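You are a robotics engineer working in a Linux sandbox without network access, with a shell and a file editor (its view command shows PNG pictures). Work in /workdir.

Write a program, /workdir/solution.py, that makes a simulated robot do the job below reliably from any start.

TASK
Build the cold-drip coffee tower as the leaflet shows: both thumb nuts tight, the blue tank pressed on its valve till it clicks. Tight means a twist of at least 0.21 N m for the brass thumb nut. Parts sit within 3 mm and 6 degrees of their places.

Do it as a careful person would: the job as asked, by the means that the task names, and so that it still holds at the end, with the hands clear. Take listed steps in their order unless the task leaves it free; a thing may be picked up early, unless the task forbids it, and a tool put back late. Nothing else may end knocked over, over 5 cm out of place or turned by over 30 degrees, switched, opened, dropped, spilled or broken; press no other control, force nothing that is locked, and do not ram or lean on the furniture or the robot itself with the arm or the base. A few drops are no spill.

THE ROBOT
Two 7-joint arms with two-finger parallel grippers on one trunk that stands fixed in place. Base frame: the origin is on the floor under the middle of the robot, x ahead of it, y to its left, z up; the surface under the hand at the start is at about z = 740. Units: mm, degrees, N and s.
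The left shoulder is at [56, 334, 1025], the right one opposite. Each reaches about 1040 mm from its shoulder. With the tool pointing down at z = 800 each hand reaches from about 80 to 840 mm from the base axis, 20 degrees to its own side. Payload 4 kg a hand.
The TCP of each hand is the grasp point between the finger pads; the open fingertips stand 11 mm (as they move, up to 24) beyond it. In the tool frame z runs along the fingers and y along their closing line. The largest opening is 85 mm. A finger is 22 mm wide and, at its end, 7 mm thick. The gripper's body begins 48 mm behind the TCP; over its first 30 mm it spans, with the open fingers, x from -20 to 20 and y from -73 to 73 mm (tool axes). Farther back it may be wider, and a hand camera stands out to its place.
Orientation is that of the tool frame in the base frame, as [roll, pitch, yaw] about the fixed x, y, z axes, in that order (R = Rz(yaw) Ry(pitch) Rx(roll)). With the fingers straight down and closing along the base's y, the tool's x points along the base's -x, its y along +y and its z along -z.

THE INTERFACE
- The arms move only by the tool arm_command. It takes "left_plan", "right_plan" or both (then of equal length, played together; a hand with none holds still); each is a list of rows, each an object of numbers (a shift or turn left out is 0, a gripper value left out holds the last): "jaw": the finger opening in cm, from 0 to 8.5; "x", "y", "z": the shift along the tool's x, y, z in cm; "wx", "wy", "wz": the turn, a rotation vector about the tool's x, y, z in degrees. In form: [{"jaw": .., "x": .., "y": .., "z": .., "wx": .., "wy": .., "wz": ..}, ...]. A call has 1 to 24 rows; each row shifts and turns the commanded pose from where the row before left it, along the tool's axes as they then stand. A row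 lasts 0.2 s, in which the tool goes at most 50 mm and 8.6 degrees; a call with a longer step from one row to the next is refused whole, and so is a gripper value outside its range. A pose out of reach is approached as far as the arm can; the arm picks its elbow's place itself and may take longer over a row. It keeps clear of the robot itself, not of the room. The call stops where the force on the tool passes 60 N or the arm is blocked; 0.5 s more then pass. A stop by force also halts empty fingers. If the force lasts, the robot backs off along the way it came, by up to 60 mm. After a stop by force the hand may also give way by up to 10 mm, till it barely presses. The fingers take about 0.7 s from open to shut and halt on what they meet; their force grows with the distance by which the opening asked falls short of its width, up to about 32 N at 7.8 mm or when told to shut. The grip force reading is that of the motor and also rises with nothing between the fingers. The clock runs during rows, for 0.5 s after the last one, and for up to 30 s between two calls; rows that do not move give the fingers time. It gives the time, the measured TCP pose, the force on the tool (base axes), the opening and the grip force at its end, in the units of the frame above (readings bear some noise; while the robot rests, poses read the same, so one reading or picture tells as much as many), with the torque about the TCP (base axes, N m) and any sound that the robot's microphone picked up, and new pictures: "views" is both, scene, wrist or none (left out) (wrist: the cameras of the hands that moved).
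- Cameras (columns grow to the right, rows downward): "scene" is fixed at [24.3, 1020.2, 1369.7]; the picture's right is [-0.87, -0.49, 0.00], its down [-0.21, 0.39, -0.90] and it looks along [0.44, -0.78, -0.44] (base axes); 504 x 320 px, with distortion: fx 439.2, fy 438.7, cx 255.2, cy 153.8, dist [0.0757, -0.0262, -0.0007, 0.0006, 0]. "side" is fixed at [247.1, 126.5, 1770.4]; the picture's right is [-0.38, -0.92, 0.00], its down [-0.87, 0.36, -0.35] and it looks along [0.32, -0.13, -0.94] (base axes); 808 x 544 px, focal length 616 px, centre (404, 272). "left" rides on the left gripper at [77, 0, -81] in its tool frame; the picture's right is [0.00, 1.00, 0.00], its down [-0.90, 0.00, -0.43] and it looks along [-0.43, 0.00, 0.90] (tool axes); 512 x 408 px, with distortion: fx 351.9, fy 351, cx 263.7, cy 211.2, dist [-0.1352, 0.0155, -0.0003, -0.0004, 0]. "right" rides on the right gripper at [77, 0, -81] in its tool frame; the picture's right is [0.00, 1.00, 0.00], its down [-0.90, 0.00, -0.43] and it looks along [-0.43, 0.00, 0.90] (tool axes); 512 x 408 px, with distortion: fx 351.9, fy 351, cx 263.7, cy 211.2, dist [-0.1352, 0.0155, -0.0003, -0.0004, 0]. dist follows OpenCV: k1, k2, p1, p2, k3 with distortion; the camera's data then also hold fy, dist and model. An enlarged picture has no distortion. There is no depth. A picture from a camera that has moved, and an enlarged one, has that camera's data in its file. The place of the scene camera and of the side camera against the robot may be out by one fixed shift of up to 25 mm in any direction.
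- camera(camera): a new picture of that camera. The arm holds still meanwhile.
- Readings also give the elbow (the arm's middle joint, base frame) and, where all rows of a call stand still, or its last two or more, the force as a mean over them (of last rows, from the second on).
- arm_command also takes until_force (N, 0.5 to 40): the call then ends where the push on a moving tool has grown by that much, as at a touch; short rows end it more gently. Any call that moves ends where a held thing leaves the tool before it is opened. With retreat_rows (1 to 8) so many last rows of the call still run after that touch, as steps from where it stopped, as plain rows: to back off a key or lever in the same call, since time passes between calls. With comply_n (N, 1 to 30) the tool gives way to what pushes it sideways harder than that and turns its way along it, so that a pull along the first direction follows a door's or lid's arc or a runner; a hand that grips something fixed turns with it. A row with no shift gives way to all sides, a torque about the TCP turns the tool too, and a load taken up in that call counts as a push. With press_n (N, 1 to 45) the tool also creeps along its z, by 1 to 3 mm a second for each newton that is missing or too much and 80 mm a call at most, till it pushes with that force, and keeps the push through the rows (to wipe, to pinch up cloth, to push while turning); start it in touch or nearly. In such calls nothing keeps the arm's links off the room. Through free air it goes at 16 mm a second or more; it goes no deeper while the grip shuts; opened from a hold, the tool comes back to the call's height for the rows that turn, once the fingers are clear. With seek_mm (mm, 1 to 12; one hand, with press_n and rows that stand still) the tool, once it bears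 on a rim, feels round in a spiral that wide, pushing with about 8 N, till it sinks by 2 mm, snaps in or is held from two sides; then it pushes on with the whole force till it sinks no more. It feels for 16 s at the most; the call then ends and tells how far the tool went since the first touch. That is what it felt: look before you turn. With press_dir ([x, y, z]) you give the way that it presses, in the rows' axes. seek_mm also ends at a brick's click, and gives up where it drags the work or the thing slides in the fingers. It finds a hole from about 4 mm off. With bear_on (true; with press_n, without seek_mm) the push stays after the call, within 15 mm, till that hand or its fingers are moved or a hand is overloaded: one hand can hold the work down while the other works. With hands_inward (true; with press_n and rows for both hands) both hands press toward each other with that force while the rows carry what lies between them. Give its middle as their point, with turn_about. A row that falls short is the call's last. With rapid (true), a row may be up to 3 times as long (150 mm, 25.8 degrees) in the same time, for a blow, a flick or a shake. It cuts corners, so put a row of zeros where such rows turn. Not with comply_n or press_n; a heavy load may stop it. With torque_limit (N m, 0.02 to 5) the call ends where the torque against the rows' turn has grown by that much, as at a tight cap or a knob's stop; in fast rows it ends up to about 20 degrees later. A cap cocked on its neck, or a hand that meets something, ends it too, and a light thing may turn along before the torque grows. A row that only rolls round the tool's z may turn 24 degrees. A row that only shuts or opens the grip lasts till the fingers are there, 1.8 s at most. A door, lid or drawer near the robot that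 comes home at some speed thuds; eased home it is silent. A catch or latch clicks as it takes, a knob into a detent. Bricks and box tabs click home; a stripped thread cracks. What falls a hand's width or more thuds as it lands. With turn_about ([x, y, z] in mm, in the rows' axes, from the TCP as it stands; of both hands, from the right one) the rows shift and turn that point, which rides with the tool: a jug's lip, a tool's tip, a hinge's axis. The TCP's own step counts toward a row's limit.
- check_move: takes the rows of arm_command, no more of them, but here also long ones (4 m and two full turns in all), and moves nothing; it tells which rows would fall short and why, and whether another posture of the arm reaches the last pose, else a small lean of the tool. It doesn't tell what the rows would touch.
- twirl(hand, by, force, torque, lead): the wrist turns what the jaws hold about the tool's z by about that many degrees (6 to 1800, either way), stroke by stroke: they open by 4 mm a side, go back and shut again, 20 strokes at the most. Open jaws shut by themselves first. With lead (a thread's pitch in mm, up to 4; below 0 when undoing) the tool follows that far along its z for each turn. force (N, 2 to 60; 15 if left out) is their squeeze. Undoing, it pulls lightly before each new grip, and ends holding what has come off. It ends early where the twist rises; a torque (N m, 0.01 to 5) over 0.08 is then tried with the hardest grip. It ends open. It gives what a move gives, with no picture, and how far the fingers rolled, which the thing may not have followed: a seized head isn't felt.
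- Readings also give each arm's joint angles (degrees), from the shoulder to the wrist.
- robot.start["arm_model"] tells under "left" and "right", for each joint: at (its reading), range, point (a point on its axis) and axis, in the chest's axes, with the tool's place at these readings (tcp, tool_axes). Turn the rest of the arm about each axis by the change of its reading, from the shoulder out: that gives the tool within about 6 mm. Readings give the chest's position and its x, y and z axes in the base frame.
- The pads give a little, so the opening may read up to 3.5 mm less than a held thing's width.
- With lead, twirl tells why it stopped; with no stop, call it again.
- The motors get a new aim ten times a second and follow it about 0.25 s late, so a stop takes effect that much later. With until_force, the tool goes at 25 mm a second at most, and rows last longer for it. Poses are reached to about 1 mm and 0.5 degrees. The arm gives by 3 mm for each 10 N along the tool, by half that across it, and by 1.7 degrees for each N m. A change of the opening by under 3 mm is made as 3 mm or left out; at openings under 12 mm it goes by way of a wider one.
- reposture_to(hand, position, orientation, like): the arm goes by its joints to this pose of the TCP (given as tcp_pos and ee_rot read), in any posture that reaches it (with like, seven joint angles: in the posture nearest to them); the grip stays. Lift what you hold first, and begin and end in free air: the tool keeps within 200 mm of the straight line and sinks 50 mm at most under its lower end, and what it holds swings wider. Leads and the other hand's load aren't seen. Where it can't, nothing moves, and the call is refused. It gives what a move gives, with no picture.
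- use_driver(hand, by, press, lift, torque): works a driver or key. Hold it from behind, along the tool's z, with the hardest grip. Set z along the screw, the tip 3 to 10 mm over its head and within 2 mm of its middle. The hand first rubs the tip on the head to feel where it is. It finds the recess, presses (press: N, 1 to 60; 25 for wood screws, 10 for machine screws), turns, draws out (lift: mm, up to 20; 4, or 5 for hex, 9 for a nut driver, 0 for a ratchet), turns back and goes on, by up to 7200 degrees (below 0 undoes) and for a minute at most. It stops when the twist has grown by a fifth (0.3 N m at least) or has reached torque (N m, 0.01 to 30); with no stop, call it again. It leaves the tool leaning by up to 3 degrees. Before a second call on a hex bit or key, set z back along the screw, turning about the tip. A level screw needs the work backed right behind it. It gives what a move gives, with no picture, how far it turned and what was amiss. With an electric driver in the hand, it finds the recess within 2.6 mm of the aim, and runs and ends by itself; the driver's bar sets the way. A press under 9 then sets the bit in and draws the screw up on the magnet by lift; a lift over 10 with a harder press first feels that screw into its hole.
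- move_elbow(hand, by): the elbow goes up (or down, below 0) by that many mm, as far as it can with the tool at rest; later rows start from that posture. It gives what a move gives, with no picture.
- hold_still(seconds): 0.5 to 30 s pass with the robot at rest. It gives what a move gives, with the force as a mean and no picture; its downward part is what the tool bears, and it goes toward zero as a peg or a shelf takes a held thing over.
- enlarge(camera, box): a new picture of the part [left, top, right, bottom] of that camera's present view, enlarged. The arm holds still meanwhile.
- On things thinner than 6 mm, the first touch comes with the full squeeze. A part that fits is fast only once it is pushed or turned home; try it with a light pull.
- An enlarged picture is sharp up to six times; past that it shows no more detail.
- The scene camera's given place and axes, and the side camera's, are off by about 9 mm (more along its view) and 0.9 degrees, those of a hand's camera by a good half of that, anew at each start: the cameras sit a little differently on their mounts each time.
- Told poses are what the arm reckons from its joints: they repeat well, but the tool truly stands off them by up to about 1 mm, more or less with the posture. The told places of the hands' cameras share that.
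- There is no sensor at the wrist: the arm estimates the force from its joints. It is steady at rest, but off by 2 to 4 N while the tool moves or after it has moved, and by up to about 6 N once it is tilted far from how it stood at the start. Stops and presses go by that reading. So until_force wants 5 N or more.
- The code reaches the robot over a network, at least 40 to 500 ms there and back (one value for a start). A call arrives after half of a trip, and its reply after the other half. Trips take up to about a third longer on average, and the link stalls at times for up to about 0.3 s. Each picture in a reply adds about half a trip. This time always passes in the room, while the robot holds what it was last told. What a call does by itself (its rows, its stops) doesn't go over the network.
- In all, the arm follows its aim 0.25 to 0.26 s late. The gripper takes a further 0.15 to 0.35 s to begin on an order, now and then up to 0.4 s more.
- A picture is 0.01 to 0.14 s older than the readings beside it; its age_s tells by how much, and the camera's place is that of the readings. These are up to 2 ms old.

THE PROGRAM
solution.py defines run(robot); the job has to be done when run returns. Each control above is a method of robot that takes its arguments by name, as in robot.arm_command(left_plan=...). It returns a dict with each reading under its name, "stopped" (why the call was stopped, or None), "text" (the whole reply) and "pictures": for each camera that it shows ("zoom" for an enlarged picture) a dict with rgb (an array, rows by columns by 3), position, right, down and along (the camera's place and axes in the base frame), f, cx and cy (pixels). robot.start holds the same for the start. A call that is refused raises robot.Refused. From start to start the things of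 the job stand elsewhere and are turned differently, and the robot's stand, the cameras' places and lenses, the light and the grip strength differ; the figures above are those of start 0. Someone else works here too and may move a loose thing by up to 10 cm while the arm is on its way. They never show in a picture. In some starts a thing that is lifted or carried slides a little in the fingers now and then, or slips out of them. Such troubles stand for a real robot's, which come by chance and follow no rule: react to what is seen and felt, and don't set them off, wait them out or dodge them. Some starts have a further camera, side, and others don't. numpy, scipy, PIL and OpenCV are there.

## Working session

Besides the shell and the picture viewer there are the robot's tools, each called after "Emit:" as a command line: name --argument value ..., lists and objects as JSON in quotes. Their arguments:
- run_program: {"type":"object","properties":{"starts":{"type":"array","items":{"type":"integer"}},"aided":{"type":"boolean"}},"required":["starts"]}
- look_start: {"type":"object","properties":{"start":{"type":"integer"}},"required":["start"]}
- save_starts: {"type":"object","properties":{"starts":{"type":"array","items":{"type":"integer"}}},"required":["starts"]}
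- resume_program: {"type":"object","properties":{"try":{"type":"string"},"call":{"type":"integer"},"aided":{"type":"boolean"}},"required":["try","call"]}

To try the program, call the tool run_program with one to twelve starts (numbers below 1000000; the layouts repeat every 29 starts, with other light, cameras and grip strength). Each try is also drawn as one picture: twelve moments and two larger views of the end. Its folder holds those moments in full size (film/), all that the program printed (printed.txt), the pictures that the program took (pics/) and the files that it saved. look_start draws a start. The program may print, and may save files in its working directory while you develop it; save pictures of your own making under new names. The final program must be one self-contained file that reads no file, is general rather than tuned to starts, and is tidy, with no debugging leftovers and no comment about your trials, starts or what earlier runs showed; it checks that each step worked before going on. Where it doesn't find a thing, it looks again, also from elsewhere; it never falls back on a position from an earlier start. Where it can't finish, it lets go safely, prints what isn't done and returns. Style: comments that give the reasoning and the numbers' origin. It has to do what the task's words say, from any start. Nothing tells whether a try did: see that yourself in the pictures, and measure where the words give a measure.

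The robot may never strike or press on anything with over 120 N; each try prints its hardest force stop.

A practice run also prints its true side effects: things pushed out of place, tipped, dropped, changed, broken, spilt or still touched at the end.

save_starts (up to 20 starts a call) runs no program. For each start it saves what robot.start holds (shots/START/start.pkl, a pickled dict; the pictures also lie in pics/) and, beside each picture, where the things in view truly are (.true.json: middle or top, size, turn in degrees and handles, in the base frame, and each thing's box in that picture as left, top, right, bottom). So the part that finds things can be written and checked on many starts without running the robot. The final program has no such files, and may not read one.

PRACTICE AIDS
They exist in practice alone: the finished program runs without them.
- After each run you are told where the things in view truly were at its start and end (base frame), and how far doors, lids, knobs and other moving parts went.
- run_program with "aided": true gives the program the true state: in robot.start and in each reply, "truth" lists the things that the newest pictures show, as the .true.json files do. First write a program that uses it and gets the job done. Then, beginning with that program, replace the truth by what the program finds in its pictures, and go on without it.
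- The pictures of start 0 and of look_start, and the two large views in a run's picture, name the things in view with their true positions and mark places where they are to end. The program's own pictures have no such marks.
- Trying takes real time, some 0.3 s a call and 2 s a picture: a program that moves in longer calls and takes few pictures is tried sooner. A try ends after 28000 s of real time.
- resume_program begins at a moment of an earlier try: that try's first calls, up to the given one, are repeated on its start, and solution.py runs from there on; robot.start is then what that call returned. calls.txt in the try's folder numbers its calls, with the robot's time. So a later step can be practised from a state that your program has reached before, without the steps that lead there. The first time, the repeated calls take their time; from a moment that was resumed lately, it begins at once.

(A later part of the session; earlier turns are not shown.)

```bash
cd /workdir && ls -la . src dev runs | head -100 && wc -l src/*.py && cat mk.sh
```

```text
.:
total 164
drwxr-xr-x  9 agent agent  4096 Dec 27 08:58 .
drwxr-xr-x 22 root  root   4096 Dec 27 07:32 ..
drwxr-xr-x  2 agent agent  4096 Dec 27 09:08 __pycache__
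drwxr-xr-x  2 agent agent  4096 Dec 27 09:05 dev
-rw-r--r--  1 agent agent 52616 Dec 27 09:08 final.py
-rwxr-xr-x  1 agent agent   205 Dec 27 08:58 mk.sh
-rw-r--r--  1 agent agent   936 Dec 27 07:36 mont.py
-rw-r--r--  1 agent agent   300 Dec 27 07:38 mv.py
drwxr-xr-x  2 agent agent  4096 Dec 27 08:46 pics
drwxr-xr-x 20 agent agent  4096 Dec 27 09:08 runs
drwxr-xr-x 22 agent agent  4096 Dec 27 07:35 shots
-rw-r--r--  1 agent agent   655 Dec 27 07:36 show_truth.py
-rw-r--r--  1 agent agent 59933 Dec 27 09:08 solution.py
drwxr-xr-x  2 agent agent  4096 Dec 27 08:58 src
drwxr-xr-x  3 agent agent  4096 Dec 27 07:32 start0

dev:
total 76
drwxr-xr-x 2 agent agent 4096 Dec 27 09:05 .
drwxr-xr-x 9 agent agent 4096 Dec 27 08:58 ..
-rw-r--r-- 1 agent agent  492 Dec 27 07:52 cal7.pkl
-rw-r--r-- 1 agent agent 2077 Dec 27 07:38 e1.py
-rw-r--r-- 1 agent agent  859 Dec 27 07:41 e2.py
-rw-r--r-- 1 agent agent 2236 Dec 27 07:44 e3.py
-rw-r--r-- 1 agent agent 1431 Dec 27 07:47 e4.py
-rw-r--r-- 1 agent agent 2158 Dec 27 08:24 e5.py
-rw-r--r-- 1 agent agent 1265 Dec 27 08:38 e6.py
-rw-r--r-- 1 agent agent  835 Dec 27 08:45 e7.py
-rw-r--r-- 1 agent agent 2177 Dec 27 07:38 lib0.py
-rw-r--r-- 1 agent agent 5929 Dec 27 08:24 lib1.py
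-rw-r--r-- 1 agent agent 4449 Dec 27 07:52 meas.py
-rw-r--r-- 1 agent agent 3000 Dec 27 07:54 meas2.py
-rw-r--r-- 1 agent agent 1900 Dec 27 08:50 meas3.py
-rw-r--r-- 1 agent agent 1526 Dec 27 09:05 rec.py
-rw-r--r-- 1 agent agent  246 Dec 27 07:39 tr.py

runs:
total 80
drwxr-xr-x 20 agent agent 4096 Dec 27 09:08 .
drwxr-xr-x  9 agent agent 4096 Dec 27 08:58 ..
drwxr-xr-x  4 agent agent 4096 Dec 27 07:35 002_start0
drwxr-xr-x  4 agent agent 4096 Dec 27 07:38 003_start0
drwxr-xr-x  4 agent agent 4096 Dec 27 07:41 004_start3
drwxr-xr-x  4 agent agent 4096 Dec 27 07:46 005_start11
drwxr-xr-x  4 agent agent 4096 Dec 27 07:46 005_start3
drwxr-xr-x  4 agent agent 4096 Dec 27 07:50 006_start7
drwxr-xr-x  4 agent agent 4096 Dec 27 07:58 007_start7
drwxr-xr-x  4 agent agent 4096 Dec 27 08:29 008_start7
drwxr-xr-x  4 agent agent 4096 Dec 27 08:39 009_start9
drwxr-xr-x  4 agent agent 4096 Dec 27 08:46 010_start14
drwxr-xr-x  4 agent agent 4096 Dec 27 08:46 010_start5
drwxr-xr-x  4 agent agent 4096 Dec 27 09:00 011_start7
drwxr-xr-x  4 agent agent 4096 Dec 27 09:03 012_start11
drwxr-xr-x  4 agent agent 4096 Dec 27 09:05 012_start7
drwxr-xr-x  4 agent agent 4096 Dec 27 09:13 013_start0
drwxr-xr-x  4 agent agent 4096 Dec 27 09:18 013_start11
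drwxr-xr-x  4 agent agent 4096 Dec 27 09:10 013_start3
drwxr-xr-x  4 agent agent 4096 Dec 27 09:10 013_start5

src:
total 80
drwxr-xr-x 2 agent agent  4096 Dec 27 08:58 .
drwxr-xr-x 9 agent agent  4096 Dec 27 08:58 ..
-rw-r--r-- 1 agent agent 13854 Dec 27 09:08 a_model.py
-rw-r--r-- 1 agent agent  6518 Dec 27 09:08 b_vision.py
-rw-r--r-- 1 agent agent  6920 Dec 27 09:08 c_arm.py
-rw-r--r-- 1 agent agent  4337 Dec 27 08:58 d_plan.py
-rw-r--r-- 1 agent agent 20987 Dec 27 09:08 f_job.py
-rw-r--r-- 1 agent agent  7317 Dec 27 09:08 z_dev.py
  322 src/a_model.py
  129 src/b_vision.py
  151 src/c_arm.py
   98 src/d_plan.py
  432 src/f_job.py
  101 src/z_dev.py
 1233 total
#!/bin/bash
cd /workdir/src
cat [a-y]_*.py > ../final.py
if [ "$1" = final ]; then cp ../final.py ../solution.py; else cat ../final.py z_dev.py $1 > ../solution.py; fi
python3 -m py_compile ../solution.py
```

```bash
cd /workdir && cat src/a_model.py src/b_vision.py
```

```text
"""Builds the cold-drip coffee tower with the two hand cameras.

The table is surveyed, each camera's mount is calibrated, and the parts are
stacked in the leaflet's order. Every part is looked at before it is gripped,
in the hand, and in its seat. Lengths are mm, angles degrees, forces N.

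A hand's pose is (x, y, z, azimuth, pitch): the azimuth is the direction of the
camera's side of the gripper, and the pitch swings the fingertips that way. The
closing line stays level, so a part set down at the pitch it was picked with
stands upright.
"""
from dataclasses import dataclass, field, replace

import cv2
import numpy as np
from scipy.optimize import least_squares
from scipy.spatial import ConvexHull
from scipy.spatial.transform import Rotation

TABLE = 740.0


class Trouble(Exception):
    """A step did not work out; the message says how."""


# ---------------------------------------------------------------- geometry

def wrap(angle):
    return (angle + 180) % 360 - 180


def heading(angle):
    """Level unit vectors for an array of azimuths."""
    a = np.radians(angle)
    return np.stack([np.cos(a), np.sin(a), 0 * a], -1)


def unit(v):
    return v / np.linalg.norm(v, axis=-1, keepdims=True)


def spin(rotvec):
    return Rotation.from_rotvec(rotvec, degrees=True).as_matrix()


def angle_about(a, b, axis):
    return np.degrees(np.arctan2((np.cross(a, b) * axis).sum(-1), (a * b).sum(-1)))


def tool_axes(pose):
    """The tool's axes, as columns, for an array of poses."""
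    out = heading(pose[..., 3])
    pitch = np.radians(pose[..., 4:5])
    x = out * np.cos(pitch) + UP * np.sin(pitch)
    z = out * np.sin(pitch) - UP * np.cos(pitch)
    return np.stack([x, np.cross(z, x), z], -1)


def moved(pose, shift):
    return pose + np.append(shift, [0, 0])


def grid(*axes):
    return np.stack(np.meshgrid(*axes, indexing="ij"), -1).reshape(-1, len(axes))


def spaced(low, high, step):
    return np.linspace(low, high, int(np.ceil((high - low) / step)) + 1)


UP = np.array([0.0, 0.0, 1.0])

# ------------------------------------------------------------------- parts

ALL, NEAR, FAR = 0, 1, -1  # the half of a rim that the part itself leaves in view
POST = 70.0                # the posts stand this far to each side of the ring


@dataclass(frozen=True)
class Kind:
    """A part's shape in its own frame: origin under its middle, x along it."""
    solids: tuple        # (x, half length, half width, rounding, top)
    rims: tuple = ()     # circular edges (x, radius, height, half in view)
    walls: tuple = ()    # cylinders seen in outline (x, radius, bottom, top)
    lines: tuple = ()    # straight edges (from, to)
    width: float = 0.0   # its width where it is gripped
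    tip: float = 0.0     # the fingertips' height over its foot
    offset: float = 0.0  # the grip's distance from its middle, camera side
    lean: float = 45.0   # the largest pitch that it can be seated with
    seat: float = 0.0    # its foot's height over the table in the tower
    lead: float = 0.0    # the way down from the first possible touch to the seat

    @property
    def oblong(self):
        return bool(self.lines)

    @property
    def top(self):
        return max(solid[4] for solid in self.solids)

    @property
    def radius(self):
        return max(np.hypot(s[1], s[2]) + s[3] for s in self.solids)


def cylinder(radius, top, x=0.0):
    return x, 0.0, 0.0, radius, top


def outline(half_length, half_width, z):
    corners = [(half_length * a, half_width * b, z) for a, b in ((1, 1), (-1, 1), (-1, -1), (1, -1))]
    return tuple(zip(corners, corners[1:] + corners[:1]))


def at_posts(*features):
    return tuple((x, *rest) for x in (-POST, POST) for rest in features)


# The sizes are measured on the parts from several sides, to about 0.2 mm.
KINDS = {
    "base": Kind(
        solids=((0, 100, 55, 0, 22), cylinder(33, 29))
        + at_posts((0, 0, 11, 113), (0, 0, 8, 196), (0, 0, 4, 218)),
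        rims=((0, 29.5, 29, ALL), (0, 33, 29, ALL))
        + at_posts((11, 22, NEAR), (11, 113, NEAR), (8, 195, ALL), (3, 218, ALL)),
        walls=at_posts((11, 22, 112), (8, 113, 195), (4, 196, 217)),
        lines=outline(100, 55, 22), width=66, tip=23.5, lean=13),
    "carafe": Kind(
        solids=(cylinder(28.5, 60),),
        rims=((0, 28.5, 60, ALL), (0, 25.5, 60, ALL), (0, 28.7, 50, ALL), (0, 28.7, 40, ALL),
              (0, 28.5, 3, NEAR)),
        width=57, tip=40, seat=22, lead=7),
    "funnel": Kind(
        solids=(cylinder(28.5, 16),),
        rims=((0, 28.5, 16, ALL), (0, 25, 16, ALL), (0, 18, 8, FAR), (0, 5, 0, ALL),
              (0, 28.5, 8, NEAR)),
        width=57, tip=7.5, seat=74, lead=8),
    "dark board": Kind(
        solids=((0, 90, 29, 0, 12),),
        rims=((0, 22.4, 12, ALL),) + at_posts((8.5, 12, ALL)),
        lines=outline(90, 29, 12), width=58, tip=2, offset=22, seat=112, lead=106),
    "cup": Kind(
        solids=(cylinder(27, 54),),
        rims=((0, 27, 54, ALL), (0, 24, 53.2, ALL), (0, 24, 26.5, ALL), (0, 18.7, 21.5, FAR),
              (0, 27, 21.5, NEAR)),
        width=54, tip=36, seat=102, lead=22),
    "filter": Kind(
        solids=(cylinder(18, 3), cylinder(6.4, 42)),
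        rims=((0, 18, 2.5, ALL), (0, 6.4, 40.5, ALL), (0, 5.5, 41.5, ALL), (0, 6.3, 29.7, NEAR)),
        walls=((0, 6.4, 30, 40),), width=13, tip=32, lean=5, seat=105.5, lead=51),
    "spreader": Kind(
        solids=(cylinder(28.1, 15),),
        rims=((0, 28.1, 15, ALL), (0, 25, 15, ALL), (0, 20, 6.5, FAR), (0, 28.1, 7, NEAR)),
        width=56, tip=6.5, seat=149, lead=7),
    "pale board": Kind(
        solids=((0, 90, 29, 0, 12),),
        rims=((0, 8.4, 12, ALL),) + at_posts((4.5, 12, ALL)),
        lines=outline(90, 29, 12), width=58, tip=2, seat=196, lead=22),
    "nut": Kind(
        solids=(cylinder(14, 14),),
        rims=((0, 13.7, 14, ALL), (0, 4.4, 14, ALL), (0, 13.6, 4, NEAR)),
        width=28, tip=3, lean=0, seat=215, lead=3),
    "valve": Kind(
        solids=(cylinder(19, 26), cylinder(7, 42)),
        rims=((0, 18.8, 26, ALL), (0, 5.7, 42, ALL), (0, 7, 41, ALL), (0, 7, 32, NEAR)),
        walls=((0, 7, 26, 41),), width=14, tip=29, seat=186, lead=22),
    "tank": Kind(
        solids=(cylinder(28.5, 66),),
        rims=((0, 28.5, 66, ALL), (0, 25.5, 65.3, ALL), (0, 28.5, 1, NEAR), (0, 25.5, 12, FAR)),
        walls=((0, 28.5, 0, 66),), width=57, tip=42, seat=212, lead=16),
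    "lid": Kind(
        solids=(cylinder(28.5, 12), cylinder(8, 24)),
        rims=((0, 28.5, 11.2, ALL), (0, 6, 24, ALL), (0, 8, 22, ALL), (0, 8, 12, NEAR)),
        width=16, tip=14, seat=271, lead=7),
    "tube": Kind(
        solids=(cylinder(15, 30),),
        rims=((0, 15, 30, ALL), (0, 8.5, 30, ALL))),
    "leaflet": Kind(
        solids=tuple((100 + d / 2, 100 - d / 2, 215, 0, 1.75 * (d + 25)) for d in range(0, 150, 25)),
        lines=(((0, -215, 3), (0, 215, 3)),)),
}


@dataclass(eq=False)
class Thing:
    name: str
    place: np.ndarray  # the middle of its foot
    axes: np.ndarray = field(default_factory=lambda: np.eye(3))

    @property
    def kind(self):
        return KINDS[self.name]

    @property
    def yaw(self):
        return np.degrees(np.arctan2(self.axes[1, 0], self.axes[0, 0]))

    def to_world(self, points):
        return self.place + np.asarray(points, float) @ self.axes.T

    def footing(self):
        """Points round the edge of its foot."""
        _, half_length, half_width, radius, _ = self.kind.solids[0]
        if not self.kind.oblong:
            return self.to_world(radius * heading(spaced(0, 340, 20)))
        return self.to_world(np.vstack([np.linspace(a, b, 20) for a, b in outline(half_length, half_width, 0)]))

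    def corners(self):
        """Points whose hull holds the thing."""
        return np.vstack([self.footing(), self.footing() + self.kind.top * self.axes[:, 2]])

    def gaps(self, points, posts_only=False):
        """For each of its solids: the points' level distance from it, and its top."""
        local = (points - self.place) @ self.axes
        for x, half_length, half_width, radius, top in self.kind.solids:
            if posts_only and x == 0:
                continue
            along = np.maximum(abs(local[..., 0] - x) - half_length, 0)
            across = np.maximum(abs(local[..., 1]) - half_width, 0)
            yield np.hypot(along, across) - radius, self.place[2] + top

    def edges(self, eye):
        """Points on the edges that an eye there sees, and the edges' directions."""
        kind, eye = self.kind, (eye - self.place) @ self.axes
        points, tangents, lines = [], [], list(kind.lines)
        for x, radius, z, half in kind.rims:
            out = heading(np.linspace(0, 360, int(16 + 1.5 * radius), endpoint=False))
            rim = [x, 0, z] + radius * out
            seen = half * ((eye - rim) * out).sum(1) >= 0
            points.append(rim[seen])
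            tangents.append(np.cross(UP, out[seen]))
        for x, radius, bottom, top in kind.walls:
            distance = np.hypot(eye[0] - x, eye[1])
            if distance > 2 * radius:
                toward, aside = np.arctan2(eye[1], eye[0] - x), np.arccos(radius / distance)
                for out in heading(np.degrees([toward - aside, toward + aside])):
                    lines.append(([x, 0, bottom] + radius * out, [x, 0, top] + radius * out))
        for a, b in np.array(lines, float):
            count = int(np.clip(np.linalg.norm(b - a) / 5, 4, 24))
            points.append(np.linspace(a, b, count + 2)[1:-1])
            tangents.append(np.tile(unit(b - a), (count, 1)))
        return self.to_world(np.vstack(points)), np.vstack(tangents) @ self.axes.T


def standing(name, xy, yaw=0.0, height=0.0):
    return Thing(name, np.array([xy[0], xy[1], TABLE + height], float), spin(UP * yaw))


# -------------------------------------------------------------------- hand

UPPER_ARM, FOREARM, WRIST = 420.8, 314.4, 309.5  # from the robot's arm model


def tip_length(opening):
    """How far the fingertips stand beyond the TCP; the linkage advances them as they shut."""
    return np.interp(opening, [10, 28, 40, 57, 70, 85], [24.3, 23.5, 22.3, 19.5, 16, 11])


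def finger_points(opening, side):
    """The outside of one finger with its links, in the tool frame."""
    inner, tip = opening / 2, tip_length(opening)
    # Corners of its side view as (half thickness in x, y, z).
    corners = np.array([(11, inner, tip - 38), (11, inner, tip), (11, inner + 7, tip),
                        (11, inner + 13, tip - 7), (13.5, inner + 15, tip - 32),
                        (14, min(inner + 35, 75), tip - 45), (14, max(inner + 35, 69), -73),
                        (14, max(inner + 35, 69), -90), (20, 38, -105), (20, 0, -48)])
    profile = np.vstack([np.linspace(a, b, int(np.linalg.norm(b - a) / 8) + 1, endpoint=False)
                         for a, b in zip(corners, np.roll(corners, -1, 0))])
    return np.vstack([profile * [x, side, 1] for x in (-1, 0, 1)])


def hand_points(opening):
    """Points on those faces of the hand that can come down on something."""
    def slab(x0, x1, half_width, *levels):
        return grid(spaced(x0, x1, 8), spaced(-half_width, half_width, 8), levels)

    ring = heading(spaced(0, 348, 12))
    body = [radius * ring + UP * z for radius, z in
            ((28, -105), (38, -105), (38, -125), (42, -150), (46, -190), (46, -240), (50, -300))]
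    return np.vstack([finger_points(opening, 1), finger_points(opening, -1), *body,
                      slab(63, 98, 14, -83), slab(35, 63, 10, -112),     # camera and its strut
                      slab(-55, -31, 18, -84), slab(-55, -55, 18, -122),  # cable box
                      slab(40, 80, 47, -145)])                            # the arm's vision module


def posture(side, pose):
    """Joint angles, shoulder-to-wrist distance, elbow and wrist for an array of poses.

    The elbow is taken as up and 15 degrees outward, as the arm likes to stand.
    """
    axes = tool_axes(pose)
    shoulder = np.array([58, 335 * side, 1025])
    wrist = pose[..., :3] - WRIST * axes[..., 2]
    stretch = np.linalg.norm(wrist - shoulder, axis=-1, keepdims=True)
    line = (wrist - shoulder) / stretch
    outward = unit(np.cross(UP, line))
    rise = np.cos(np.radians(15)) * np.cross(line, outward) + np.sin(np.radians(15)) * side * outward
    along = np.minimum((UPPER_ARM ** 2 - FOREARM ** 2 + stretch ** 2) / (2 * stretch), UPPER_ARM - 1)
    elbow = shoulder + along * line + np.sqrt(UPPER_ARM ** 2 - along ** 2) * rise
    upper, fore, fingers = unit(elbow - shoulder), unit(wrist - elbow), axes[..., 2]
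    hinges = [unit(np.cross(a, b)) for a, b in ((UP, upper), (upper, fore), (fore, fingers))]
    joints = np.stack([
        -side * np.degrees(np.arctan2(upper[..., 1], upper[..., 0])), angle_about(UP, upper, hinges[0]),
        side * angle_about(hinges[0], hinges[1], upper), angle_about(upper, fore, hinges[1]),
        side * angle_about(hinges[1], hinges[2], fore), angle_about(fore, fingers, hinges[2]),
        side * angle_about(hinges[2], -axes[..., 1], fingers)], -1)
    return joints, stretch[..., 0], elbow, wrist


def grip_pose(thing, azimuth, pitch):
    """The poses that put the pads on a thing, for arrays of azimuths and pitches."""
    kind = thing.kind
    azimuth, pitch = np.broadcast_arrays(azimuth, pitch)
    pose = np.stack([0 * pitch, 0 * pitch, 0 * pitch, azimuth, pitch], -1).astype(float)
    axes = tool_axes(pose)
    # A pitched pad touches nearer its low corner, so that it still covers flat parts.
    corner = np.minimum(7, pitch / 5)[..., None]
    height = kind.tip + (11 - corner) * np.sin(np.radians(pitch))[..., None]
    pose[..., :3] = (thing.place + height * UP + kind.offset * heading(azimuth)
                     + corner * axes[..., 0] - tip_length(kind.width - 1) * axes[..., 2])
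    return pose


# ------------------------------------------------------------------ vision

SLIDE = np.eye(6)[:2]           # twists (shift, turn) of a round thing on a level
SLIDE_TURN = np.eye(6)[[0, 1, 5]]


class View:
    """An enlarged (so undistorted) picture of a hand camera."""

    def __init__(self, picture, arm):
        self.arm, self.rgb = arm, picture["rgb"]
        self.focal, self.centre = picture["f"], np.array([picture["cx"], picture["cy"]])
        self.told_place = np.array(picture["position"], float)
        self.told_axes = np.array([picture[k] for k in ("right", "down", "along")], float)
        self.fields = {}
        self.clear = np.ones(self.rgb.shape[:2], np.float32)
        for side in (1, -1):
            finger = finger_points(arm.opening, side)
            self.hide(arm.to_world(finger[(finger[:, 2] > -50) & (abs(finger[:, 1]) >= arm.opening / 2)]))

    @property
    def eye(self):
        return self.told_place + self.arm.mount[:3] @ self.told_axes

    def project(self, points):
        axes = spin(self.arm.mount[3:]) @ self.told_axes
        local = (points - self.eye) @ axes.T
        return self.focal * local[..., :2] / np.maximum(local[..., 2:], 1) + self.centre

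    def hide(self, points):
        """Marks the part of the picture that a body with these corners covers."""
        hull = cv2.convexHull(np.clip(self.project(points), -9000, 9000).astype(np.int32))
        cv2.fillConvexPoly(self.clear, hull, 0)
        self.fields = {}

    def sample(self, image, pixels):
        flat = pixels.reshape(-1, pixels.shape[-2], 2).astype(np.float32)
        rows = [cv2.remap(image, flat[i:i + 30000], None, cv2.INTER_LINEAR) for i in range(0, len(flat), 30000)]
        return np.concatenate(rows).reshape(pixels.shape[:-1] + image.shape[2:])

    def edge_field(self, blur):
        """Edge directions as double-angle vectors, so that grain averages to nothing.

        Each edge is divided by the edge energy round it. Clear glass then counts as
        much as black plastic, whatever the light.
        """
        if 0 not in self.fields:
            image = cv2.GaussianBlur(self.rgb.astype(np.float32), (0, 0), 0.8)
            gx, gy = cv2.Scharr(image, -1, 1, 0) / 32, cv2.Scharr(image, -1, 0, 1) / 32
            xx, yy, xy = (gx * gx).sum(2), (gy * gy).sum(2), (gx * gy).sum(2)
            around = cv2.GaussianBlur(xx + yy, (0, 0), 3) + 3 * np.median(xx + yy) + 0.5
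            self.fields[0] = np.dstack([xx - yy, 2 * xy]) * (self.clear / around)[..., None]
        if blur not in self.fields:
            self.fields[blur] = cv2.GaussianBlur(self.fields[0], (0, 0), blur)
        return self.fields[blur]

    def edge_match(self, points, tangents, blur=0):
        """How well an edge runs through each point: about 2 on a clean one, 0 on none."""
        pixels = self.project(points)
        dx, dy = np.moveaxis(self.project(points + 0.2 * tangents) - pixels, -1, 0)
        found = self.sample(self.edge_field(blur), pixels)
        return (found[..., 0] * (dy * dy - dx * dx) - found[..., 1] * 2 * dx * dy) / (dx * dx + dy * dy + 1e-9)

    def fit(self, thing, twists, spans):
        """Moves a model along the given twists till its edges lie on the picture's.

        Returns the moved thing and its mean edge match, 0 if it is mostly hidden.
        """
        points, tangents = thing.edges(self.eye)
        pivot = points.mean(0)
        pixel = np.linalg.norm(pivot - self.eye) / self.focal
        # Turns count by how far they move the thing's rim.
        per_unit = np.hypot(np.linalg.norm(twists[:, :3], axis=1),
                            np.radians(thing.kind.radius) * np.linalg.norm(twists[:, 3:], axis=1))
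        best, spans = np.zeros(len(twists)), np.array(spans) * per_unit
        step = max(1.0, 1.5 * pixel)
        while step > 0.15 * pixel:
            counts = np.ceil(spans / step).astype(int)
            tries = best + grid(*(np.arange(-n, n + 1) * step for n in counts)) / per_unit
            motion = tries @ twists
            turns = spin(motion[:, 3:]).transpose(0, 2, 1)
            match = self.edge_match((points - pivot) @ turns + (pivot + motion[:, :3])[:, None],
                                    tangents @ turns, max(0.6, round(0.5 * step / pixel, 1)))
            best = tries[match.mean(1).argmax()]
            spans, step = np.full(len(twists), step * 0.99), step / 2
        motion = best @ twists
        turn = spin(motion[3:])
        found = Thing(thing.name, pivot + motion[:3] + turn @ (thing.place - pivot), turn @ thing.axes)
        points, tangents = found.edges(self.eye)
        seen = self.sample(self.clear, self.project(points)).sum()
        return found, self.edge_match(points, tangents, 0.6).sum() / max(seen, 0.35 * len(points))


# The hand's turn against the arm, its height, and its shift back and aside from a mark.
# Near and far sights part a turn of the camera from a shift; sights in the picture's
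# corners give its roll and its shift along the view.
CALIBRATION_POSES = ((-105, 100, 60, 0), (-105, 110, 0, 60), (-105, 270, 0, 0),
                     (0, 270, 40, 110), (0, 270, 40, -110), (0, 100, 0, 0),
                     (105, 100, 60, 0), (105, 110, 0, -60), (105, 270, 0, 0))


def solve_mount(arm, mark, views):
    """Sets the mount and the mark's place so that all sights agree; False if they don't."""
    middle = mark.kind.rims[0][2] * UP
    for span in (13, 2, 1):
        sights = []
        for view in views:
            found, match = view.fit(mark, np.eye(6)[:3], [span, span, span / 2])
            if match > FOUND:
                sights.append((view, view.project(found.to_world(middle)), np.linalg.norm(found.to_world(middle) - view.eye)))
        if len(sights) < len(views) - 2:
            break

        def misses(x):
            arm.mount, point = x[:6], np.append(x[6:], TABLE) + middle
            rows = [np.append((view.project(point) - pixel) * distance / view.focal,
                              0.2 * (np.linalg.norm(point - view.eye) - distance))  # size gives distance less well
                    for view, pixel, distance in sights]
            return np.concatenate(rows + [x[:3] * 0.03, x[3:6] * 0.2])

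        result = least_squares(misses, np.append(arm.mount, mark.place[:2]), loss="soft_l1", f_scale=0.3)
        arm.mount, mark.place = result.x[:6], np.append(result.x[6:], TABLE)
    else:
        if np.percentile(abs(result.fun), 90) < 0.6:
            return True
    arm.mount = np.zeros(6)
    return False
```

```bash
cd /workdir && cat src/c_arm.py src/d_plan.py
```

```text
# --------------------------------------------------------------------- arm

MAX_STRETCH = 727.0  # shoulder to wrist; the elbow is then still bent by 17 degrees


class Arm:
    """One arm with its gripper and camera.

    Rows are relative, so a move to a pose starts from the measured one. That is
    right in free air only; in contact the arm is shifted by given amounts.
    """

    def __init__(self, robot, name, readings):
        self.robot, self.name, self.readings = robot, name, readings
        self.side = 1 if name == "left" else -1
        self.mount = np.zeros(6)  # the camera's true shift and turn, in its own axes
        self.load = None          # the thing in the fingers
        self.hold = None          # its place and axes in the tool frame
        self.bias = np.zeros(3)   # how far a sight of it in the air is off, in that frame
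        lens = robot.start["pictures"][name]
        self.lens = lens
        self.lens_place = (np.array(lens["position"]) - self.place) @ self.axes
        self.lens_axes = np.array([lens[k] for k in ("right", "down", "along")]) @ self.axes

    def reading(self, key):
        return self.readings[f"{self.name}_{key}"]

    @property
    def place(self):
        return np.array(self.reading("tcp_pos"), float)

    @property
    def axes(self):
        return Rotation.from_euler("xyz", self.reading("ee_rot"), degrees=True).as_matrix()

    @property
    def pose(self):
        axes = self.axes
        return np.append(self.place, np.degrees([np.arctan2(axes[0, 1], -axes[1, 1]),
                                                 np.arctan2(axes[2, 0], -axes[2, 2])]))

    @property
    def opening(self):
        return self.reading("width")

    def to_world(self, points):
        return self.place + points @ self.axes.T

    def held(self):
        """Where the load is now."""
        place, axes = self.hold
        return Thing(self.load.name, self.to_world(place), self.axes @ axes)

    def note_hold(self, thing):
        self.hold = (thing.place - self.place) @ self.axes, self.axes.T @ thing.axes

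    def call(self, control, **arguments):
        reply = getattr(self.robot, control)(**arguments)
        self.readings.update(reply)
        return reply

    def play(self, frames, jaw=None, **options):
        """Runs through (place, axes) frames, the first being where the tool is.

        Returns why the arm stopped, or None.
        """
        rows = []
        for (place, axes), (next_place, next_axes) in zip(frames, frames[1:]):
            shift = (next_place - place) @ axes / 10
            turn = Rotation.from_matrix(axes.T @ next_axes).as_rotvec(degrees=True)
            rows.append(dict(zip(("x", "y", "z", "wx", "wy", "wz"), map(float, [*shift, *turn]))))
        if jaw is not None:
            rows[0]["jaw"] = float(jaw) / 10
        for first in range(0, len(rows), 24):
            reply = self.call("arm_command", **{f"{self.name}_plan": rows[first:first + 24]}, **options)
            if reply["stopped"]:
                return reply["stopped"]
        return None

    def follow(self, path, speed=40.0, **options):
        """Follows a list of poses, the first being the present one, easing in and out."""
        path = np.array(path, float)
        steps = np.diff(path, axis=0)
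        rows = np.maximum(np.linalg.norm(steps[:, :3], axis=1) / speed, np.linalg.norm(steps[:, 3:], axis=1) / 7)
        clock = np.append(0, np.cumsum(rows + 1e-6))
        pace = np.ones(1) / 3
        while pace.sum() < clock[-1]:
            ramp = np.arange(1, len(pace) + 2) / 3
            pace = np.minimum(1, np.minimum(ramp, ramp[::-1]))
        ticks = np.cumsum(pace) * clock[-1] / pace.sum()
        poses = np.stack([np.interp(ticks, clock, column) for column in path.T], -1)
        return self.play([(self.place, self.axes), *zip(poses[:, :3], tool_axes(poses))], **options)

    def move_to(self, pose, **options):
        start = self.pose
        start[3] = pose[3] + wrap(start[3] - pose[3])
        return self.follow([start, pose], **options)

    def shift(self, vector, speed=30.0, **options):
        count = int(np.ceil(np.linalg.norm(vector) / speed + 1e-6))
        return self.play([(self.place + vector * i / count, self.axes) for i in range(count + 1)], **options)

    def settle(self, pose):
        """Brings the tool within 0.3 mm of a pose.

        The joints stick for steps under about 1 mm, so each correction is made at the
        end of a 4 mm swing that always comes from the same side.
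        """
        goal = tool_axes(pose)
        swing = 4 * heading(self.bearing(pose) + 135) + 4 * UP
        for attempt in range(7):
            miss = pose[:3] - self.place
            twist = Rotation.from_matrix(goal @ self.axes.T).as_rotvec(degrees=True)
            if np.hypot(*miss[:2]) < 0.3 and abs(miss[2]) < 1 and np.linalg.norm(twist) < 0.3:
                return
            gain = 0.7 if attempt else 1.0
            away = self.place + swing, spin(UP) @ self.axes
            self.play([(self.place, self.axes), away, away,
                       (self.place + gain * miss, spin(gain * twist) @ self.axes)])

    def set_jaw(self, opening):
        return self.play([(self.place, self.axes)] * 2, jaw=opening)

    def bearing(self, pose):
        return np.degrees(np.arctan2(pose[..., 1] - 335 * self.side, pose[..., 0] - 58))

    def reposture(self, pose):
        """Goes to a pose by the joints, into the posture that the planner counts on."""
        self.call("reposture_to", hand=self.name, position=pose[:3].tolist(),
                  orientation=Rotation.from_matrix(tool_axes(pose)).as_euler("xyz", degrees=True).tolist(),
                  like=posture(self.side, pose)[0].tolist())

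    def look(self, points=None, margin=0.0):
        """A picture of all that the camera sees, or enlarged round the given points."""
        size = np.array(self.lens["rgb"].shape[1::-1], float)
        low, high = np.zeros(2), size
        if points is not None:
            local = ((points - self.place) @ self.axes - self.lens_place) @ self.lens_axes.T
            local[:, 2] = np.maximum(local[:, 2], 20)
            pixels = cv2.projectPoints(local, np.zeros(3), np.zeros(3), np.array(
                [[self.lens["f"], 0, self.lens["cx"]], [0, self.lens["fy"], self.lens["cy"]], [0, 0, 1]]),
                np.array(self.lens["dist"], float))[0][:, 0]
            pad = margin * self.lens["f"] / local[:, 2].mean()
            low, high = np.clip(pixels.min(0) - pad, 0, size), np.clip(pixels.max(0) + pad, 0, size)
            half = size / 2 * np.clip(((high - low) / size).max(), 1 / 6, 1)
            middle = np.clip((low + high) / 2, half, size - half)
            low, high = middle - half, middle + half
        reply = self.robot.enlarge(camera=self.name, box=[*map(float, low), *map(float, high)])
        return View(reply["pictures"]["zoom"], self)


# ---------------------------------------------------------------- planning

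PITCHES = np.array([0, 5, 12, 20, 28, 36, 44])
CARRY = 80.0  # the least height of hand and load in transit: the tallest loose part has 66


def open_width(kind):
    return min(85, kind.width + 16)


def arm_points(side, poses, opening, load=()):
    """World points of hand, load (given in the tool frame) and forearm, for each pose."""
    points = np.vstack([hand_points(opening), *load])
    _, _, elbow, wrist = posture(side, poses)
    forearm = wrist[:, None] + np.linspace(-0.1, 0.7, 9)[:, None] * (elbow - wrist)[:, None] - 55 * UP
    aside = 30 * unit(np.cross(UP, elbow - wrist))[:, None]
    return np.concatenate([poses[:, None, :3] + points @ tool_axes(poses).transpose(0, 2, 1),
                           forearm, forearm + aside, forearm - aside], 1)


def safe_height(points, poses, things):
    """The TCP heights at which those points pass well over or beside everything."""
    rise = TABLE + CARRY - points[..., 2].min(1)
    for thing in things:
        if thing.place[2] + thing.kind.top > TABLE + CARRY - 14:
            for gap, top in thing.gaps(points):
                rise = np.maximum(rise, np.where(gap < 22, top + 14 - points[..., 2], -np.inf).max(1))
    return poses[:, 2] + rise


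def clearance(points, things, touched):
    """The least distance from each set of points to the things.

    All moves to and from a grip are vertical, so a thing counts as filling the space
    under it. Of the things that are meant to be touched, only the posts count.
    """
    least = np.full(len(points), 25.0)
    low, high = points.min((0, 1)), points.max((0, 1))
    for thing in things:
        reach = thing.kind.radius + 130 * (thing.name == "leaflet") + 25
        if (thing.place[:2] > low[:2] - reach).all() and (thing.place[:2] < high[:2] + reach).all():
            near = points[:, points[..., 2].min(0) < thing.place[2] + thing.kind.top + 25]
            for gap, top in thing.gaps(near, posts_only=thing in touched):
                least = np.minimum(least, np.maximum(gap, near[..., 2] - top).min(1, initial=25))
    return least


def strain(side, poses):
    """A cost for postures near the arm's limits, infinite beyond them."""
    joints, stretch, _, _ = posture(side, poses)
    fine = ((stretch < MAX_STRETCH) & (joints[..., 3] < 138) & (abs(joints[..., 4]) < 95)
            & (joints[..., 5] > 15) & (joints[..., 5] < 110) & (abs(joints[..., 6]) < 150))
    return np.where(fine, (joints[..., 6] / 110) ** 2 + np.maximum(0, stretch - 695) / 15, np.inf)


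def rate_grips(side, thing, things, touched=(), loaded=False):
    """Azimuths for holding a thing at its place, and their costs by pitch and azimuth."""
    kind = thing.kind
    turns = [0, 180] if kind.oblong and thing.name != "base" else np.arange(0, 360, 7.5)
    azimuths = wrap(thing.yaw + np.array(turns))
    poses = grip_pose(thing, azimuths[None], PITCHES[:, None]).reshape(-1, 5)
    cost = strain(side, poses) + poses[:, 4] / 12
    keep = np.isfinite(cost)
    if keep.any():
        poses = poses[keep]
        points = arm_points(side, poses, open_width(kind))
        room = clearance(points, things, (thing, *touched))
        if loaded:
            points = np.concatenate([points, np.tile(thing.footing(), (len(poses), 1, 1))], 1)
        poses[:, 2] = np.maximum(poses[:, 2], safe_height(points, poses, things))
        cost[keep] += np.where(room > 3, 30 / np.maximum(room, 3), np.inf) + strain(side, poses)
    return azimuths, cost.reshape(len(PITCHES), -1)


@dataclass
class Move:
    """One pick and place."""
    cost: float
    arm: Arm = None
    pitch: float = 0.0
    azimuth: float = 0.0      # at the pick
    end_azimuth: float = 0.0
    goal: Thing = None


def best_move(starts, ends, goal, lean=90):
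    """The cheapest hand and pitch, from rate_grips results by arm for both ends."""
    best = Move(np.inf)
    for arm, (azimuths, costs) in starts.items():
        end_azimuths, end_costs = ends[arm]
        totals = np.where(PITCHES <= lean, costs.min(1) + end_costs.min(1), np.inf)
        i = totals.argmin()
        if totals[i] < best.cost:
            best = Move(totals[i], arm, PITCHES[i], azimuths[costs[i].argmin()],
                        end_azimuths[end_costs[i].argmin()], goal)
    return best
```

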